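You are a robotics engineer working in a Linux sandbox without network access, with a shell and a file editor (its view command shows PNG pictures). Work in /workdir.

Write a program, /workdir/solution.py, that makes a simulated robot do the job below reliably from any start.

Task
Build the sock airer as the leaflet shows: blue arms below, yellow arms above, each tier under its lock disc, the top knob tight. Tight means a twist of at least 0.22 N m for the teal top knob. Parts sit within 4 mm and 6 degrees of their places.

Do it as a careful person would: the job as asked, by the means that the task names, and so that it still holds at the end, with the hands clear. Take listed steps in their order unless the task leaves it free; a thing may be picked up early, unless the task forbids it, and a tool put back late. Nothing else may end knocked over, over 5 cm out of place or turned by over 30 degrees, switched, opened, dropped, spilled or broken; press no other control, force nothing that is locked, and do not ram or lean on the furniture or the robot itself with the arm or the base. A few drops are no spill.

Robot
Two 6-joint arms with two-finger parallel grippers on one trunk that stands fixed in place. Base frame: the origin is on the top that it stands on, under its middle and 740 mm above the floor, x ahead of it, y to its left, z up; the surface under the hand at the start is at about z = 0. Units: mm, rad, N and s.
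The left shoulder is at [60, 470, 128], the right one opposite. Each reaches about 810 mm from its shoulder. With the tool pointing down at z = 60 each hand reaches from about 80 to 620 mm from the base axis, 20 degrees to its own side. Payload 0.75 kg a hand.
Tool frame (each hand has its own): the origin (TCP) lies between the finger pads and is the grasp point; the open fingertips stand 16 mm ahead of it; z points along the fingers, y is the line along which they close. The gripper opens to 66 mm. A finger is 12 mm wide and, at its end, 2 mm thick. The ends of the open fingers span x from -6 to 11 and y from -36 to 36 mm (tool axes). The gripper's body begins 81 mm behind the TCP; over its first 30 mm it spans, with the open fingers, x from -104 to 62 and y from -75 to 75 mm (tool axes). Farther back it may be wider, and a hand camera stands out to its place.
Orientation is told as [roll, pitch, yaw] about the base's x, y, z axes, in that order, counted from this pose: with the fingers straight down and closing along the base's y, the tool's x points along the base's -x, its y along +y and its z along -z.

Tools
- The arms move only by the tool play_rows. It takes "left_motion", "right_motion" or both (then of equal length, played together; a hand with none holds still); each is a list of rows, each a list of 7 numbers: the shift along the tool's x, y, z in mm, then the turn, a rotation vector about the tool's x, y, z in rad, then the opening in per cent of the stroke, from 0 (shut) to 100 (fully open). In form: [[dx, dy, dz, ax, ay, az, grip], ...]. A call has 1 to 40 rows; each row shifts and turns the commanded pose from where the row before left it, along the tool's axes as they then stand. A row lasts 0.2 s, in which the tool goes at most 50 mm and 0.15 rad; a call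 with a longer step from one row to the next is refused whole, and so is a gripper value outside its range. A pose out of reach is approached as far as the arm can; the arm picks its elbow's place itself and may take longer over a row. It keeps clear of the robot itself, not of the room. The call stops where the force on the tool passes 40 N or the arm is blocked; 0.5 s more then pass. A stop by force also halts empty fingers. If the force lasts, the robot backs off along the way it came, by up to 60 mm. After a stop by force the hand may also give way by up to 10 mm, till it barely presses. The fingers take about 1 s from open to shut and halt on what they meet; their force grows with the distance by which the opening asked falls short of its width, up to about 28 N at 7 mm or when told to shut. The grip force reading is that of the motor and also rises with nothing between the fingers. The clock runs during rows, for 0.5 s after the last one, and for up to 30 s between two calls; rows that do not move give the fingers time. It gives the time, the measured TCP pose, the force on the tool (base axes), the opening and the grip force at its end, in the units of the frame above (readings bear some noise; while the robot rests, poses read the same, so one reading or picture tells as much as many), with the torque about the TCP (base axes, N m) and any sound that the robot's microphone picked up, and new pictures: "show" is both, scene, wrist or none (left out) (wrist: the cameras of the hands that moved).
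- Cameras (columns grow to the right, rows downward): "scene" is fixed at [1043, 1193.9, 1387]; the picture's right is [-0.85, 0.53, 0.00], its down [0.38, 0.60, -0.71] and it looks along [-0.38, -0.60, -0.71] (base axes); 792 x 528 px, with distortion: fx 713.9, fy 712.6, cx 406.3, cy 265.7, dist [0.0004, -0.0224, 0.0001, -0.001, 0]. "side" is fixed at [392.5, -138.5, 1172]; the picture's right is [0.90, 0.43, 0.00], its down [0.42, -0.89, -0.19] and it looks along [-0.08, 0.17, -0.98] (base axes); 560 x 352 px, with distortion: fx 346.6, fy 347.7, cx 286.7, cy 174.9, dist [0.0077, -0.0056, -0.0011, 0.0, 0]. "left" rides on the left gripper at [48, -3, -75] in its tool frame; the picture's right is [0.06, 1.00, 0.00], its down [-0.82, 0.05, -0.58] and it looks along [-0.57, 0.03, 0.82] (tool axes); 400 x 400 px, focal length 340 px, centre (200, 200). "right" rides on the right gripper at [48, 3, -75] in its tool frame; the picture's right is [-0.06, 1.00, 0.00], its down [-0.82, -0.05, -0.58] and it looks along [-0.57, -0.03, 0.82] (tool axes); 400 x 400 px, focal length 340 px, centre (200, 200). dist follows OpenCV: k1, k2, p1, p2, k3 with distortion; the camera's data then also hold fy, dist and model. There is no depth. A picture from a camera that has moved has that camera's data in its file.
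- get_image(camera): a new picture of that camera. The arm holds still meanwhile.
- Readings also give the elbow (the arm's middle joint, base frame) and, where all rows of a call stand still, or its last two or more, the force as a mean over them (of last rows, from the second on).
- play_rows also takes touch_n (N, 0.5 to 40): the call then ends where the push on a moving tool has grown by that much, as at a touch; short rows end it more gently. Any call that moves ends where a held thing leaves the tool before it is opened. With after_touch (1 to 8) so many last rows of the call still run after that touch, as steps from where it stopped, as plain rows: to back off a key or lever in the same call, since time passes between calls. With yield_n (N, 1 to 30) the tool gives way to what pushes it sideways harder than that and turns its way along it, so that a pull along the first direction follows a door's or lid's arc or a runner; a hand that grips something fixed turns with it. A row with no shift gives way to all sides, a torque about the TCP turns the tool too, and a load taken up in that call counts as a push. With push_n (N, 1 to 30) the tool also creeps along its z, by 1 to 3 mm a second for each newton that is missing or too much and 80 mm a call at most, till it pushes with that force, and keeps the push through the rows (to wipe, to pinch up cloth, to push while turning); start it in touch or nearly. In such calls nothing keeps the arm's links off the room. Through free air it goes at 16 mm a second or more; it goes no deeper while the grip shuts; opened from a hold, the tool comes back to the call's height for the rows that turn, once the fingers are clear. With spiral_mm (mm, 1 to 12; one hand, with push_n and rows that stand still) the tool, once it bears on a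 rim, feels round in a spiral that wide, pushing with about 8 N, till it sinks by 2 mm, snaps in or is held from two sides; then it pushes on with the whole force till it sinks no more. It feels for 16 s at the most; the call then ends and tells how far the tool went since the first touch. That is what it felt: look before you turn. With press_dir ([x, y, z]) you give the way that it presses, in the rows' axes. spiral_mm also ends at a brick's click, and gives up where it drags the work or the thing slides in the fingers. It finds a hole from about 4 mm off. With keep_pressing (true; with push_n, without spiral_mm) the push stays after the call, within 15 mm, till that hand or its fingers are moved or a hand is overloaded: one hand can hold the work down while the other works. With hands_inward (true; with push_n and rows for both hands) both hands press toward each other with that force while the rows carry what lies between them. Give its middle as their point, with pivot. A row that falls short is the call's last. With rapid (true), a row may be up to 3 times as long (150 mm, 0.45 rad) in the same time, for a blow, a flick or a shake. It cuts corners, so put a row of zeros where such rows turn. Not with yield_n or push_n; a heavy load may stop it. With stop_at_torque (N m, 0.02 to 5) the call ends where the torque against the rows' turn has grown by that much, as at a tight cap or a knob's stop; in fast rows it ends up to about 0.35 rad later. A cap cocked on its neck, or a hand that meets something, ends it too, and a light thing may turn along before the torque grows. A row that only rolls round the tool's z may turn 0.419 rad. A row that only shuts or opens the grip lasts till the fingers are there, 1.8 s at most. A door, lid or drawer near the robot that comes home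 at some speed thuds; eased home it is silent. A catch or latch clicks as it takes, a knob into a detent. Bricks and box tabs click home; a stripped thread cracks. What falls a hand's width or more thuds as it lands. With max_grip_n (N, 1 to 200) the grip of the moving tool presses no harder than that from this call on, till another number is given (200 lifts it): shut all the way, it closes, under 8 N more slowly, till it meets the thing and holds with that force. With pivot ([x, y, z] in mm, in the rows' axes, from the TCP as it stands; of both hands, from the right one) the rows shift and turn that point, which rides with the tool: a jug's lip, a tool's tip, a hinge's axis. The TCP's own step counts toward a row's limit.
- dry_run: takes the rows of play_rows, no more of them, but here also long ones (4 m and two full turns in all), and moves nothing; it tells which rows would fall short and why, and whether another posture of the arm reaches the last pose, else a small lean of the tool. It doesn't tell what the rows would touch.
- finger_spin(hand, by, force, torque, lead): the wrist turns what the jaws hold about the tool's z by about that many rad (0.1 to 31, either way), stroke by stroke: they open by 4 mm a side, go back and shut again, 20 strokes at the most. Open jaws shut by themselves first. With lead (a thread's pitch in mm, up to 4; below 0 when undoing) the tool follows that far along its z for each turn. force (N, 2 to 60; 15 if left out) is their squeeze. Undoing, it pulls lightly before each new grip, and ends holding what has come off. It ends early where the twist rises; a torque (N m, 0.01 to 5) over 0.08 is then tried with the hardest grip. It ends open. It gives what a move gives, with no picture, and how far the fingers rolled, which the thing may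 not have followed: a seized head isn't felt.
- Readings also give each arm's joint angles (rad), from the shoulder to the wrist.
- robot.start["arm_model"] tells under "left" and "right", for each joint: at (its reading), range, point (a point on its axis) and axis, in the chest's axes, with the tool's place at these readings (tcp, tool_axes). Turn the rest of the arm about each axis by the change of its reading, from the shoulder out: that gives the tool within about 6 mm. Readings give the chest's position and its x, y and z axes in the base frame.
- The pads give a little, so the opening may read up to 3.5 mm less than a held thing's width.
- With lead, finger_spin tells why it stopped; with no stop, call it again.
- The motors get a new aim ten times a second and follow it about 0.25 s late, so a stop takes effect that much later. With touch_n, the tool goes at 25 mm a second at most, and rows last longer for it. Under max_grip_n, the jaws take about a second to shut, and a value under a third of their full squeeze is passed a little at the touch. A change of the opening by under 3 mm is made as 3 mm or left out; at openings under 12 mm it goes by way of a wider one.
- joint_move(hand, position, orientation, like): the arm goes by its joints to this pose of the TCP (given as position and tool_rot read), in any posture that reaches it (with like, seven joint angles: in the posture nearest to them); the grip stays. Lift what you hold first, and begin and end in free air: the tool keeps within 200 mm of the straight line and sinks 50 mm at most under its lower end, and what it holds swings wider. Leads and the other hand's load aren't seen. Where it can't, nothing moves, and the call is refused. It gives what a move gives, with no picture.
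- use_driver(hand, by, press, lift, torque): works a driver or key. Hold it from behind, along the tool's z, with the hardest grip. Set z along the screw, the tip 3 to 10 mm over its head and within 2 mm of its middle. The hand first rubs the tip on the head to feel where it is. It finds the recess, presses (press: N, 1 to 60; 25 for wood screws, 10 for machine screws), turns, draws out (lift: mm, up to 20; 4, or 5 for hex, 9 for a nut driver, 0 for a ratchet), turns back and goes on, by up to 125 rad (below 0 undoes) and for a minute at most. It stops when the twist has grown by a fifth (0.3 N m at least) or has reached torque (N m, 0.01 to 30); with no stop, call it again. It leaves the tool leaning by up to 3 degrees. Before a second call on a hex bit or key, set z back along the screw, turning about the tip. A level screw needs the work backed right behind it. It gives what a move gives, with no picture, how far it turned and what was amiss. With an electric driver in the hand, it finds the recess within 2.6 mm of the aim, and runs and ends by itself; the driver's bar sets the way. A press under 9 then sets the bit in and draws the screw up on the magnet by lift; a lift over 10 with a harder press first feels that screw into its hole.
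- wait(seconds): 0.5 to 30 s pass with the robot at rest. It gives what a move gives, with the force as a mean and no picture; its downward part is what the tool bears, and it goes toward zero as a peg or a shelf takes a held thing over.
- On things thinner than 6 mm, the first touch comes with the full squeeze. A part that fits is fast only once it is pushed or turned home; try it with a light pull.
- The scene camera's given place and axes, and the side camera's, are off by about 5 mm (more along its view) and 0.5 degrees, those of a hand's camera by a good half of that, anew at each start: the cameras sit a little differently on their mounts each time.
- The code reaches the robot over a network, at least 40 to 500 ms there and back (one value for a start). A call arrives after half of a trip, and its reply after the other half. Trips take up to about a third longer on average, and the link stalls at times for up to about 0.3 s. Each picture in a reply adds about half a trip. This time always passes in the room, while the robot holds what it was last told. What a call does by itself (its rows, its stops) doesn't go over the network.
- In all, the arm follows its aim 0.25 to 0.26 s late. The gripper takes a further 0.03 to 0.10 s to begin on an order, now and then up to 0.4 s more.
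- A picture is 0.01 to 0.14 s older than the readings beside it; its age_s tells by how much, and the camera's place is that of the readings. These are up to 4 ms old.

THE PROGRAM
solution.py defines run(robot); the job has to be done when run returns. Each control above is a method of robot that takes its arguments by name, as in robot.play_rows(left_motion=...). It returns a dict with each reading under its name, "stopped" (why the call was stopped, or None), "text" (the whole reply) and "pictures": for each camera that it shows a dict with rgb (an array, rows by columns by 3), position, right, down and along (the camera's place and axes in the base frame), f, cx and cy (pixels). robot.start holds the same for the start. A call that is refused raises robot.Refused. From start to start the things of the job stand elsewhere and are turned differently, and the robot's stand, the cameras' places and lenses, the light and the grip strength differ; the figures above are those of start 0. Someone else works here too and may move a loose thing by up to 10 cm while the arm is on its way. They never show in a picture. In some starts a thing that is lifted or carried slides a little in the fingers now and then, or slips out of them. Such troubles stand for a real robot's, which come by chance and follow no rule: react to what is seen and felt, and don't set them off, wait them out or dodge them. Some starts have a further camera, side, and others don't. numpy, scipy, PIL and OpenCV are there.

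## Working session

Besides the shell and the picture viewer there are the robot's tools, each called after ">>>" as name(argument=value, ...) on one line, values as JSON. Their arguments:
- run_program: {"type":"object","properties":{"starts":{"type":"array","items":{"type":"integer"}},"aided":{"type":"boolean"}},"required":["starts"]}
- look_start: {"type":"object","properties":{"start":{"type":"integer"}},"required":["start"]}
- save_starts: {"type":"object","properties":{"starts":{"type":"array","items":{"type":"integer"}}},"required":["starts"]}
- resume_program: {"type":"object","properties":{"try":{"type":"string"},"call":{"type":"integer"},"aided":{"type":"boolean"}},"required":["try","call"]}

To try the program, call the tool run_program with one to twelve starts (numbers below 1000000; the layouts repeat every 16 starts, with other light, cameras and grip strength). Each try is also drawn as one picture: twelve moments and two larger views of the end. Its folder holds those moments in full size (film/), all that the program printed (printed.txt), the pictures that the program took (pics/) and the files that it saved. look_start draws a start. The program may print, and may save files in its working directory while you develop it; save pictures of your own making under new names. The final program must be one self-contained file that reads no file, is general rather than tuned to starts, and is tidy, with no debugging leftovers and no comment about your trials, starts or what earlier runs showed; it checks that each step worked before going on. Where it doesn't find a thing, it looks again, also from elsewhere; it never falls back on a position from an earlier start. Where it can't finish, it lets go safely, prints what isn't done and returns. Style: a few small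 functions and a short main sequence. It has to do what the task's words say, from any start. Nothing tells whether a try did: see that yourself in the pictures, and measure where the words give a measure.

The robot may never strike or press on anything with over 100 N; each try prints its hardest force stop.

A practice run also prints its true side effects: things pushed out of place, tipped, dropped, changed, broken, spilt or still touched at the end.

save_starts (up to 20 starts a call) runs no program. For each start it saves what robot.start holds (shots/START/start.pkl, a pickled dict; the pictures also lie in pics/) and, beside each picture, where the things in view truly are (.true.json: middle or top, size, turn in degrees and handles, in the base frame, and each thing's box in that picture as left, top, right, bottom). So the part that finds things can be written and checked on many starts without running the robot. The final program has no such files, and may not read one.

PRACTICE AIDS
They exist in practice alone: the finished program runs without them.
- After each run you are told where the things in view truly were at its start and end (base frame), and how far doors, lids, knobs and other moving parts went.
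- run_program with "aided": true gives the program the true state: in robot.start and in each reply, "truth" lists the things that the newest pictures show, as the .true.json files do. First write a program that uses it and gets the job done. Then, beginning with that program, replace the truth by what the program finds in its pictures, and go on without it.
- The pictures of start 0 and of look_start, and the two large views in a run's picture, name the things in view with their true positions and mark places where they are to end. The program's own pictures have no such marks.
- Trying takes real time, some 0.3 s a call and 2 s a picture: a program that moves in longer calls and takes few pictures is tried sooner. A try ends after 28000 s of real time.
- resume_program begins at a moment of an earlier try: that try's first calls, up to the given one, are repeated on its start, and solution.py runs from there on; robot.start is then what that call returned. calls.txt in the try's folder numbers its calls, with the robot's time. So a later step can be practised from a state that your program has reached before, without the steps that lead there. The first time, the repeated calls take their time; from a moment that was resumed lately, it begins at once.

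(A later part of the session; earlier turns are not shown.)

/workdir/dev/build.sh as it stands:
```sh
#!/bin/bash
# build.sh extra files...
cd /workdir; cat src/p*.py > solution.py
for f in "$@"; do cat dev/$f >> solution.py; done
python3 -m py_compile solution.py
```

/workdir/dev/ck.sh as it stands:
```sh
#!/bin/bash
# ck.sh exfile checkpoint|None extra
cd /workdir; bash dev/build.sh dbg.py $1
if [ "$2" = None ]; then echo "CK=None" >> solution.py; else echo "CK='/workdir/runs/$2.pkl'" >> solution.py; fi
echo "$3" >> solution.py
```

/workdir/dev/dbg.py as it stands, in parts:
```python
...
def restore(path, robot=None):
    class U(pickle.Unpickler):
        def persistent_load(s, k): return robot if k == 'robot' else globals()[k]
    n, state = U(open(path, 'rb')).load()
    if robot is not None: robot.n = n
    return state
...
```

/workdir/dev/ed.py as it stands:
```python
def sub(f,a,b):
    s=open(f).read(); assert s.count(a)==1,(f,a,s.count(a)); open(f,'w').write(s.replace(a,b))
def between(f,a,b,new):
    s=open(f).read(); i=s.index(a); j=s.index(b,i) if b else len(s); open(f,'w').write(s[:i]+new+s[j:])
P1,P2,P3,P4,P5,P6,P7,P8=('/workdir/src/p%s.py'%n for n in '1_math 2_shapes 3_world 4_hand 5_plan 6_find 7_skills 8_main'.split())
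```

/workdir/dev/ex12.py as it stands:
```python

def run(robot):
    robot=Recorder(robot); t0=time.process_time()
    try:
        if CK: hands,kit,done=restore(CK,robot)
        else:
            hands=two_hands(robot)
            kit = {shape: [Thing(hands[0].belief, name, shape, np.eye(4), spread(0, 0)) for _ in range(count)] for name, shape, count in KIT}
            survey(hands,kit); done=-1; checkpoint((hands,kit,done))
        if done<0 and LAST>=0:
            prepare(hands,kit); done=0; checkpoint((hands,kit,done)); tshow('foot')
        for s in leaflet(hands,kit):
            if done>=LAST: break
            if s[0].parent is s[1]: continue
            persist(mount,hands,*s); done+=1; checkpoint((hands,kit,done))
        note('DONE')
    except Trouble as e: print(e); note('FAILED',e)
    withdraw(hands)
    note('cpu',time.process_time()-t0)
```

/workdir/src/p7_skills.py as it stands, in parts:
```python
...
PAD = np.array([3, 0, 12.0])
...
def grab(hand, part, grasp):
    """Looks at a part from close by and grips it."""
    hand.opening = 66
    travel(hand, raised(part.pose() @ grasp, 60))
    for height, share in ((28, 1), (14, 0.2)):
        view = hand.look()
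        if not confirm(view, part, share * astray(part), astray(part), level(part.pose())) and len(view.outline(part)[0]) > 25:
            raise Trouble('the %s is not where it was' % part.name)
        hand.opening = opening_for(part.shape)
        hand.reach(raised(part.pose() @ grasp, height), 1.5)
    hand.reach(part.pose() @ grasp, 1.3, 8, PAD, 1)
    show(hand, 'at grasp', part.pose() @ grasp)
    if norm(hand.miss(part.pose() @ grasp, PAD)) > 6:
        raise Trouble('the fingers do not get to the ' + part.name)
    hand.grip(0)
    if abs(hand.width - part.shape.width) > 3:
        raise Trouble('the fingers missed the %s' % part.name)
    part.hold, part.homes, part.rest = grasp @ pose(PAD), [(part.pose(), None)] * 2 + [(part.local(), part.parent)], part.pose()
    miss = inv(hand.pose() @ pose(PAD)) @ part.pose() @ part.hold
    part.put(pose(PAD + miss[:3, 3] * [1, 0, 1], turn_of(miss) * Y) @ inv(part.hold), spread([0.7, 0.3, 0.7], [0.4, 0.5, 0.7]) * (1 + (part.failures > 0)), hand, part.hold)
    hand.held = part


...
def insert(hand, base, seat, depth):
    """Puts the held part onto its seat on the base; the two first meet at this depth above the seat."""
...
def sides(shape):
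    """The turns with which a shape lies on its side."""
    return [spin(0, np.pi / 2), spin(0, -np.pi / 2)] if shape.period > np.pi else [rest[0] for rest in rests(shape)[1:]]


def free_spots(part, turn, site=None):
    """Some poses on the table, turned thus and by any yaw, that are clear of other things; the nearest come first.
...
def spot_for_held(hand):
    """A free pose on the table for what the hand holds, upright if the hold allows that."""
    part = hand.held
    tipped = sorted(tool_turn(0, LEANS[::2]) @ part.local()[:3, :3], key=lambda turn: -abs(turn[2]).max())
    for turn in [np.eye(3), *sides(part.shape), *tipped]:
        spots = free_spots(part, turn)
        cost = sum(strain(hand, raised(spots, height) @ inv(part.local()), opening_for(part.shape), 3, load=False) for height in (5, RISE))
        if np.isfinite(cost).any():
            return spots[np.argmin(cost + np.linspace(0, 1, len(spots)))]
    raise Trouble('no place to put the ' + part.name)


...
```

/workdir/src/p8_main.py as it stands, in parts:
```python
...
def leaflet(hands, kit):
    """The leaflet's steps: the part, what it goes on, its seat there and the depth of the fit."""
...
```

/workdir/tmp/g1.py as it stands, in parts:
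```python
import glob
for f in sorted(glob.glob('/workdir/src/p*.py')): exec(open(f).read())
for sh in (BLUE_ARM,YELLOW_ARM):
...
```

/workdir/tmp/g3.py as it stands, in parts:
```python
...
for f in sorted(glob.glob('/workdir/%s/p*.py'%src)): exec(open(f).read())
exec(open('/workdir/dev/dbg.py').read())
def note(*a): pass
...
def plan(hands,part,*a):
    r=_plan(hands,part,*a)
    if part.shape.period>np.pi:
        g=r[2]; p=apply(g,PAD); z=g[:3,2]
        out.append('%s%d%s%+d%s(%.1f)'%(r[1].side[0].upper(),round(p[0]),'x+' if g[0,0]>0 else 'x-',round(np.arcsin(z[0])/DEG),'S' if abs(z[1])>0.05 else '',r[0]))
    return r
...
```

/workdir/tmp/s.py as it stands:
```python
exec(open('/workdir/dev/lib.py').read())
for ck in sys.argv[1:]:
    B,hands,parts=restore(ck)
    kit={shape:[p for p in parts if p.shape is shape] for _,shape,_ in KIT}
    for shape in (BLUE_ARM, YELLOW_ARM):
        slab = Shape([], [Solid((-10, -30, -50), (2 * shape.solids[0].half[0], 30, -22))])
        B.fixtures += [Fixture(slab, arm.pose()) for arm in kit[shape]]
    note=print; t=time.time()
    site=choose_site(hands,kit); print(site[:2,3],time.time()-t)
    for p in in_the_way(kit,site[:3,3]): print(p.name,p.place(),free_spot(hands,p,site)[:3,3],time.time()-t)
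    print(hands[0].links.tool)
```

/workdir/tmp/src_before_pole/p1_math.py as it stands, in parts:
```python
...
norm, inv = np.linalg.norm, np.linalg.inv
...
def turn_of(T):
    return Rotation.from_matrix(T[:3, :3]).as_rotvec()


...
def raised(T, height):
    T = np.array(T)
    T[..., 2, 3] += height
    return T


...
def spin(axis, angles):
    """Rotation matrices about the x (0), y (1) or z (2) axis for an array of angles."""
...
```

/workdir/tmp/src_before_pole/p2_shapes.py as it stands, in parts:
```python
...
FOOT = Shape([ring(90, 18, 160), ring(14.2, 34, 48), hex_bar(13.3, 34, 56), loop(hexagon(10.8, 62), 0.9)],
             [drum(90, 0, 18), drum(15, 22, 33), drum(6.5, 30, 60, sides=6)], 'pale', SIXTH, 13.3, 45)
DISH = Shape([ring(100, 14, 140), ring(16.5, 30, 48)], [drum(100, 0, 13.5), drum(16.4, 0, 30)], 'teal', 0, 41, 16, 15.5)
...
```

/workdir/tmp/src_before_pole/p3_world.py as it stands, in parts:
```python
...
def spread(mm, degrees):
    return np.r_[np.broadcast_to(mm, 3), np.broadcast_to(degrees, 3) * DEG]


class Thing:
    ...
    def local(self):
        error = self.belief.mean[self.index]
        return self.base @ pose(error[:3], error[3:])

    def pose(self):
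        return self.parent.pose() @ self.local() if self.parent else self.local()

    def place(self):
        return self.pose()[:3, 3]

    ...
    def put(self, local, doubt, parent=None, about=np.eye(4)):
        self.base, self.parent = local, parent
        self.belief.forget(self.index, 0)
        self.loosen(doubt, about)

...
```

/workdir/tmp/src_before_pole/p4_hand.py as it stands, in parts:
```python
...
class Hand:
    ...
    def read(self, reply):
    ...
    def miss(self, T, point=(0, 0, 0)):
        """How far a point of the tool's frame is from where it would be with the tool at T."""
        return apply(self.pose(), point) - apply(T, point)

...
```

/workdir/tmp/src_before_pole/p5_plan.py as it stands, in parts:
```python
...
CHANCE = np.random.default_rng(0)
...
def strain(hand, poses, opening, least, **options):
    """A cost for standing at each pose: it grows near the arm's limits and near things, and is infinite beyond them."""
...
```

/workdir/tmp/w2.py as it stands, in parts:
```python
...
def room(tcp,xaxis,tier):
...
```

```bash
cd /workdir && python3 - <<'EOF'
import sys; sys.path.insert(0,'dev')
from ed import *
sub(P7,'''    """A free pose on the table for what the hand holds, upright if the hold allows that."""
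    part = hand.held
''','''    """A free pose on the table for what the hand holds, upright if the hold allows that, and well away from the airer if there is room."""
    part, feet = hand.held, [thing.place() for thing in hand.belief.things if thing.shape is FOOT]
''')
sub(P7,'''    for turn in [np.eye(3), *sides(part.shape), *tipped]:
        spots = free_spots(part, turn)
''','''    for turn, site in itertools.product([np.eye(3), *sides(part.shape), *tipped], feet + [None]):
        spots = free_spots(part, turn, site)
''')
sub(P7,'''    part.put(pose(PAD + miss[:3, 3] * [1, 0, 1], turn_of(miss) * Y) @ inv(part.hold), spread([0.7, 0.3, 0.7], [0.4, 0.5, 0.7]) * (1 + (part.failures > 0)), hand, part.hold)
''','''    doubt = spread([0.7, 0.3, 0.7], [0.4, 0.5, 0.7]) * (1 + (part.failures > 0))
    part.put(pose(PAD + miss[:3, 3] * [1, 0, 1], turn_of(miss) * Y) @ inv(part.hold), doubt, hand, part.hold)
''')
EOF
awk 'length>150{print FILENAME": "FNR": "$0}' src/*.py | grep -v 'note(' ; cat src/p6b_locate.py
cat > tmp/g4.py <<'EOF'
import glob,sys,time
for f in sorted(glob.glob('/workdir/src/p*.py')): exec(open(f).read())
exec(open('/workdir/dev/dbg.py').read())
def note(*a): pass
for ck in ('037_start67/ck0548','037_start67/ck0243','037_start62/'+sorted(os.listdir('/workdir/runs/037_start62'))[8][:-4]):
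    hands,kit,done=restore('/workdir/runs/%s.pkl'%ck)
    s=next(s for s in leaflet(hands,kit) if s[0].parent is not s[1]); part=s[0]
    c,hand,g,turn=plan(hands,part,part.pose(),s[1].pose()@s[2],s[3])
    part.put(inv(g),0,hand); hand.held=part; t=time.time()
    T=spot_for_held(hand); print(ck,part.name,hand.side,T[:3,3],T[2,2],kit[FOOT][0].place(),time.time()-t)
    print(len(free_spots(part,np.eye(3),np.array([250.,0,0])*0+1e-3)), len(free_spots(kit[DISH][0],np.eye(3),np.array([250.,0,0]))))
EOF
python3 tmp/g4.py
```

```text
src/p7_skills.py: 364:     spots = np.array([pose((x, y, -skin[:, 2].min()), spin(2, CHANCE.uniform(0, 7)) @ turn) for x in range(-60, 500, 12) for y in range(-480, 481, 12)])

# ---------------------------------------------------------------- finding a part that has fallen or been moved

def rests(shape):
    """The ways in which a shape may come to rest: its turn, how far it may tip about x and y, and points that show from above."""
    first, upright = shape.solids[0], np.eye(3)
    if shape.period > np.pi:
        points = [line((-6, 0, 5), (2 * first.half[0] - 3, 0, 5), 8), line((0, 0, 0), (0, 0, -22), 5)]
        points += [line(peg.middle + 28 * Z, peg.middle - 12 * Z, 9) for peg in shape.flanks]
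        return [(upright, (2, 0.2), np.vstack(points)[:, :3])]
    if shape.colour:
        return [(upright, (0, 0), np.outer([shape.edges[0][0, 2]], Z))]
    return [(upright, (0, 0), np.outer([2 * first.half[2], 2 * first.half[2], shape.top], Z)),
            (spin(1, np.pi / 2) @ spin(2, SIXTH / 2), (0, 0.05), line(0 * Z, shape.top * Z, 10)[:, :3])]


def blobs(view, shape):
    """A map of the spots and ridges that have the shape's colour and thickness and belong to nothing known, with the camera's pose."""
    camera, colour = view.camera, shape.colour or 'pale'
    known = [apply(inv(camera.parent.pose()) @ thing.pose(), solid.skin) for thing in view.belief.near(camera.place(), camera.place(), 350)
             if (thing.shape.colour or 'pale') == colour for solid in thing.shape.solids]
    shown = ~(view.mask | camera.cover(known, 5))
    found, size = likeness(view, colour) * shown, 0.5 * (shape.solids[0].radius or 5)
    return (cv2.GaussianBlur(found, (0, 0), size) - cv2.GaussianBlur(found, (0, 0), 3 * size) - 0.08) * shown, camera, camera.pose()


def best_rest(shape, maps, ruled_out, turn, tip, points):
    """How well each map shows the pose of this kind that explains them best, and that pose.
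    It is sought by its place, height over the table, tips and yaw."""
    centre, corners = points.mean(0), shape.skin[ConvexHull(shape.skin).vertices]

    def poses(state):
        T = np.tile(np.eye(4), (len(state), 1, 1))
        T[:, :3, :3] = R = spin(2, state[:, 5]) @ spin(1, state[:, 4]) @ spin(0, state[:, 3]) @ turn
        T[:, :3, 3] = np.c_[state[:, :2] - (R @ centre)[:, :2], abs(state[:, 2]) - (R[:, 2] @ corners.T).min(1)]
        return T

    def fits(state):
        placed = apply(poses(state), points)
        banned = np.any([other.distance(placed.mean(1)) < 0 for other in ruled_out], 0) | (state[:, :2].clip(*TABLE) != state[:, :2]).any(1)
        shown = [cv2.remap(found, camera.project(placed, eye).astype(np.float32), None, cv2.INTER_LINEAR) for found, camera, eye in maps]
        return np.mean(shown, 2) - banned - abs(state[:, 2]) / 2000

    states = []
    for found, camera, eye in maps:
        odds = found.clip(0).ravel().astype(float) ** 2 + 1e-9
        pixels = np.c_[np.unravel_index(CHANCE.choice(len(odds), 6000, p=odds / odds.sum()), found.shape)[::-1]]
        state = CHANCE.normal(size=(len(pixels), 6)) * [0, 0, 20, *tip, 9]
        state[::5, 2] *= 6
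        probes = apply(poses(state), CHANCE.choice(points, (len(state), 1)))[:, 0]
        rays = np.c_[(pixels - camera.centre) / camera.focal, np.ones(len(pixels))] @ eye[:3, :3].T
        state[:, :2] = (eye[:3, 3] + rays * ((probes[:, 2:] - eye[2, 3]) / rays[:, 2:]) - probes)[:, :2]
        states.append(state[np.argsort(-fits(state).sum(0))[:600 // len(maps)]])
    state = np.vstack(states)
    for size in np.geomspace(1, 0.06, 30):
        tries = state[:, None] + CHANCE.normal(size=(len(state), 10, 6)) * [6, 6, 6, tip[0] / 6, tip[1] / 3, 0.1] * np.linspace(0, size, 10)[:, None]
        scores = fits(tries.reshape(-1, 6)).sum(0).reshape(len(state), -1)
        state = tries[np.arange(len(state)), scores.argmax(1)][np.argsort(-scores.max(1))[:int(20 + 0.85 * len(state))]]
    return fits(state[:1])[:, 0], poses(state[:1])[0]


def settled(shape, T):
    """The pose T, laid flat if it nearly is, and then on the table if it nearly touches it."""
    up, middle = T[:3, :3] @ T[2, :3].round(), pose(shape.solids[0].middle)
    if unit(up)[2] < 0.94 or norm(up) > 1.1:
        return T
    T = moved(T @ middle, turn=np.cross(up, Z)) @ inv(middle)
    lowest = apply(T, shape.skin)[:, 2].min()
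    return raised(T, -lowest * (lowest < 5))


def verify(hands, part, T):
    """Whether pictures from several sides in a row bear out that the part rests about at T; it may lean on something."""
    shape, axes = part.shape, pose(part.shape.solids[0].middle) @ level(T) @ pose(turn=np.arctan2(T[1, 0], T[0, 0]) * Z)
    flat = abs(T[2, :3]).max() > 0.998 and apply(T, shape.skin)[:, 2].min() < 7
    tip, yaw = 0.5 if flat else 2 if shape.period == SIXTH else 5, 20 if shape.period == SIXTH and T[2, 2] > 0.7 else 4 * (shape.period > 0)
    doubt = spread([5, 5, 0.7 if flat else 5], [tip, tip, yaw])
    wide = spread([3, 3, 7], [18, 5 if shape.period > np.pi else 18, 0]) if shape.colour else spread(3, 2)
    part.belief.fixtures.append(Fixture(shape, T))
    streak = 0
    for k in range(7):
        if streak == 0:
            part.put(T, 0)
        point = middle_of(shape, part.pose()) + 60 * Z * (not shape.colour) * T[2, 2]
        view = glance(hands, point, np.clip(270 - 0.4 * point[2], 135, 230), 25 * DEG, 2.4 * k + part.failures)
        seen = view and confirm(view, part, *((0 * doubt, wide / 5) if streak else (doubt, wide)), axes)
        streak = streak + 1 if seen else streak * (streak > 1)
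        if streak == 3 or k - streak >= 2 + (k > 1 and part.score[0] > 0.4):
            break
    part.belief.fixtures.pop()
    return streak >= 2


def locate(hands, part):
    """Finds a part however it lies: where it was to rest, or else farther and farther round its last place."""
    point = last = middle_of(part.shape, part.pose()) * [1, 1, 0] + 20 * Z
    rest = part.pose() if part.rest is None else part.rest
    if norm((middle_of(part.shape, rest) - last)[:2]) < 40 and verify(hands, part, rest):
        return part.belief.things.append(part)
    maps, ruled_out, follows, explored = [], [ROOM], 0, 0
    for k in range(36):
        if view := glance(hands, point, 380, 22 * DEG * (k > 0), 2.4 * k if k else None):
            maps = maps[-7:] + [blobs(view, part.shape)]
        if maps:
            fits, T = max((best_rest(part.shape, maps, ruled_out, *rest) for rest in rests(part.shape)), key=lambda best: best[0].sum())
            point, follows = middle_of(part.shape, T), follows + 1
            note('LOCATE', fits, point, np.arccos(T[2, 2]) / DEG)
            if (fits > 0.1).sum() > 2:
                if verify(hands, part, settled(part.shape, T)):
                    return part.belief.things.append(part)
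                ruled_out.append(drum(25, 0, 400, at=point[:2]))
        if not maps or fits.sum() < 0.15 or follows > 3:
            follows, explored = 0, explored + 1
            point = (last + spin(2, 2.4 * explored) @ X * 100 * explored ** 0.5).clip([-50, -550, 0], [480, 550, 99])
    part.put(pose(last), 0)
    raise Trouble('cannot find the ' + part.name)
037_start67/ck0548 yellow arm left [252. 468.  44.] 1.0 [215.97   1.02   0.5 ] 0.29405760765075684
77 0
037_start67/ck0243 blue arm right [  72. -192.   44.] 1.0 [216.23   1.27   0.45] 0.2818138599395752
59 0
037_start62/ck0292 blue arm right [  24. -192.   44.] 1.0 [182.53 -13.09   0.08] 0.30463719367980957
79 1
```

```bash
cd /workdir && python3 - <<'EOF'
import sys; sys.path.insert(0,'dev')
from ed import *
sub(P7,'''    spots = np.array([pose((x, y, -skin[:, 2].min()), spin(2, CHANCE.uniform(0, 7)) @ turn) for x in range(-60, 500, 12) for y in range(-480, 481, 12)])
''','''    grid = itertools.product(range(-60, 500, 12), range(-480, 481, 12), [-skin[:, 2].min()])
    spots = np.array([pose(place, spin(2, CHANCE.uniform(0, 7)) @ turn) for place in grid])
''')
EOF
cat >> tmp/g4.py <<'EOF'
print(strain(hand, raised(np.zeros((0,4,4)), 5) @ inv(part.local()), 20, 3, load=False))
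EOF
python3 tmp/g4.py | tail -3; bash dev/ck.sh ex12.py 037_start67/ck0548 "LAST=20"
```

```text
037_start62/ck0292 blue arm right [  24. -192.   44.] 1.0 [182.53 -13.09   0.08] 0.2346358299255371
79 1
[]
```

>>> resume_program(try="037_start67", call=548, aided=true)

```text
start 67: the program ran to its end; ended at 1779 s after 287 calls; force stops 0; side effects: none; picture: runs/038_start67/film.png
truly, at the start (base frame, mm): airer foot middle [222.0, 1.0, 31.0], turned 180.0 degrees; teal drip dish middle [-1.0, -184.0, 15.0], turned 82.0 degrees; long airer pole middle [-16.0, 110.0, 111.0], turned 75.0 degrees; white hub middle [375.0, -45.0, 12.0], turned 153.0 degrees; long blue arm middle [380.0, -209.0, 33.0], turned 112.0 degrees; long blue arm middle [339.0, -225.0, 33.0], turned 112.0 degrees; long blue arm middle [299.0, -242.0, 33.0], turned 112.0 degrees; long blue arm middle [258.0, -258.0, 33.0], turned 112.0 degrees; long blue arm middle [217.0, -274.0, 33.0], turned 112.0 degrees; long blue arm middle [176.0, -291.0, 33.0], turned 112.0 degrees; grey lock disc middle [365.0, 53.0, 5.0], turned 77.0 degrees; short airer pole middle [2.0, 178.0, 88.0], turned 75.0 degrees; white hub middle [378.0, 150.0, 12.0], turned 62.0 degrees; short yellow arm middle [318.0, 358.0, 33.0], turned 107.0 degrees; short yellow arm middle [276.0, 345.0, 33.0], turned 107.0 degrees; short yellow arm middle [233.0, 333.0, 33.0], turned 107.0 degrees
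truly, at the end (base frame, mm): airer foot middle [222.0, 1.0, 31.0], turned 180.0 degrees; teal drip dish middle [223.0, 2.0, 37.0], turned -24.0 degrees; long airer pole middle [222.0, 1.0, 129.0], turned -179.0 degrees; white hub middle [222.0, 1.0, 161.0], turned -120.0 degrees; long blue arm middle [137.0, 2.0, 156.0], turned 180.0 degrees; long blue arm middle [180.0, 75.0, 156.0], turned 120.0 degrees; long blue arm middle [265.0, 74.0, 156.0], turned 60.0 degrees; long blue arm middle [307.0, 1.0, 156.0], turned 0.0 degrees; long blue arm middle [264.0, -72.0, 156.0], turned -60.0 degrees; long blue arm middle [179.0, -72.0, 156.0], turned -120.0 degrees; grey lock disc middle [223.0, 1.0, 190.0], turned -32.0 degrees; short airer pole middle [222.0, 2.0, 267.0], turned 180.0 degrees; white hub middle [222.0, 1.0, 292.0], turned -1.0 degrees; short yellow arm middle [160.0, 2.0, 289.0], turned 180.0 degrees; short yellow arm middle [253.0, 55.0, 289.0], turned 60.0 degrees; short yellow arm middle [285.0, 1.0, 289.0], turned 0.0 degrees
```

```bash
cd /workdir && grep -E 'PLAN|WRIGGLE|SEATED|TROUBLE|RESULT|peek|DONE|FAILED|stage -' runs/038_start67/notes.txt | cut -c1-150; bash dev/ck.sh ex12.py None "LAST=20"
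```

```text
[548] PLAN yellow arm left 3.5131586889987134 [48.88  0.    9.92] 50.0 [ 0.64 -0.    0.77]
[560] peek [10. 10.  0.] 0.17857142857142858
[572]    stage -1.1 [0.56 0.49 0.78] [ 0.5 -3.3  0.9]
[573]    stage -3.0 [ 1.34  1.33 -0.02] [ 0.1 -1.5  4.4]
[574] SEATED yellow arm -3.4633677401693603 0
[577] RESULT yellow arm [-0.21 -0.24  0.1 ] [ 0.15  0.46 -0.41]
[577] PLAN yellow arm left 1.866633636268638 [27.12 -0.    9.92] 50.0 [-0.64  0.    0.77]
[588] peek [-20.  40.   0.] 1.0
[599]    stage -2.1 [-0.28 -0.14  1.19] [-1.2 -6.6  3.5]
[600]    stage -3.0 [0.09 1.   1.42] [-0.5 -3.7  0.7]
[601] SEATED yellow arm -1.9715312915196819 0
[604] RESULT yellow arm [ 0.06  0.17 -0.5 ] [-0.05  0.29 -0.05]
[604] PLAN yellow arm left 0.8865720221539461 [24.6  -0.   13.39] 29.99999999999999 [-0.87  0.    0.5 ]
[616] peek [  0. -30.  20.] 0.9880952380952381
[626]    stage -0.7 [-0.06  0.73  0.64] [ 3.8 -4.3  2.9]
[627]    stage -3.0 [ 1.23 -0.7   1.48] [1.9 0.  6.7]
[628] SEATED yellow arm -1.978171745688826 0
[631] RESULT yellow arm [ 0.07  0.04 -0.21] [-0.12  0.89  0.5 ]
[631] PLAN yellow arm left 1.5161821171291507 [17.29 -0.   16.8 ] 19.999999999999993 [ 0.94 -0.   -0.34]
[641] peek [  0. -50.  20.] 1.0
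[651]    stage -3.0 [-0.18  0.98  1.73] [ 0.7 -3.4  1.5]
[652] SEATED yellow arm -1.794335677946151 0
[655] RESULT yellow arm [ 0.14  0.02 -0.2 ] [-0.01  0.   -0.3 ]
[655] PLAN lock disc left 0.6121126528256369 [ 6.08  6.08 16.54] 30.00000000000003 [-0.61 -0.61  0.5 ]
[665] peek [-40. -20.   0.] 1.0
[677]    stage -3.0 [-0.73  0.79  1.7 ] [ 0.6 -4.6  2.6]
[678] SEATED lock disc -1.5969381860648468 0
[681] RESULT lock disc [ 0.01  0.42 -0.06] [-0.22 -0.08  0.  ]
[681] PLAN knob left 1.5023121361481593 [ 1.7  -2.95 21.89] 29.99999999999999 [ 0.43 -0.75 -0.5 ]
[691] peek [0. 0. 0.] 1.0
[700]    stage -3.0 [-0.57  0.98  2.45] [ 1.6 -4.8  4. ]
[700] SEATED knob -0.5452930416188337 0
[832] RESULT knob [ 0.06 -0.15 -0.53] [ 0.05  0.15 -0.  ]
[832] DONE
```

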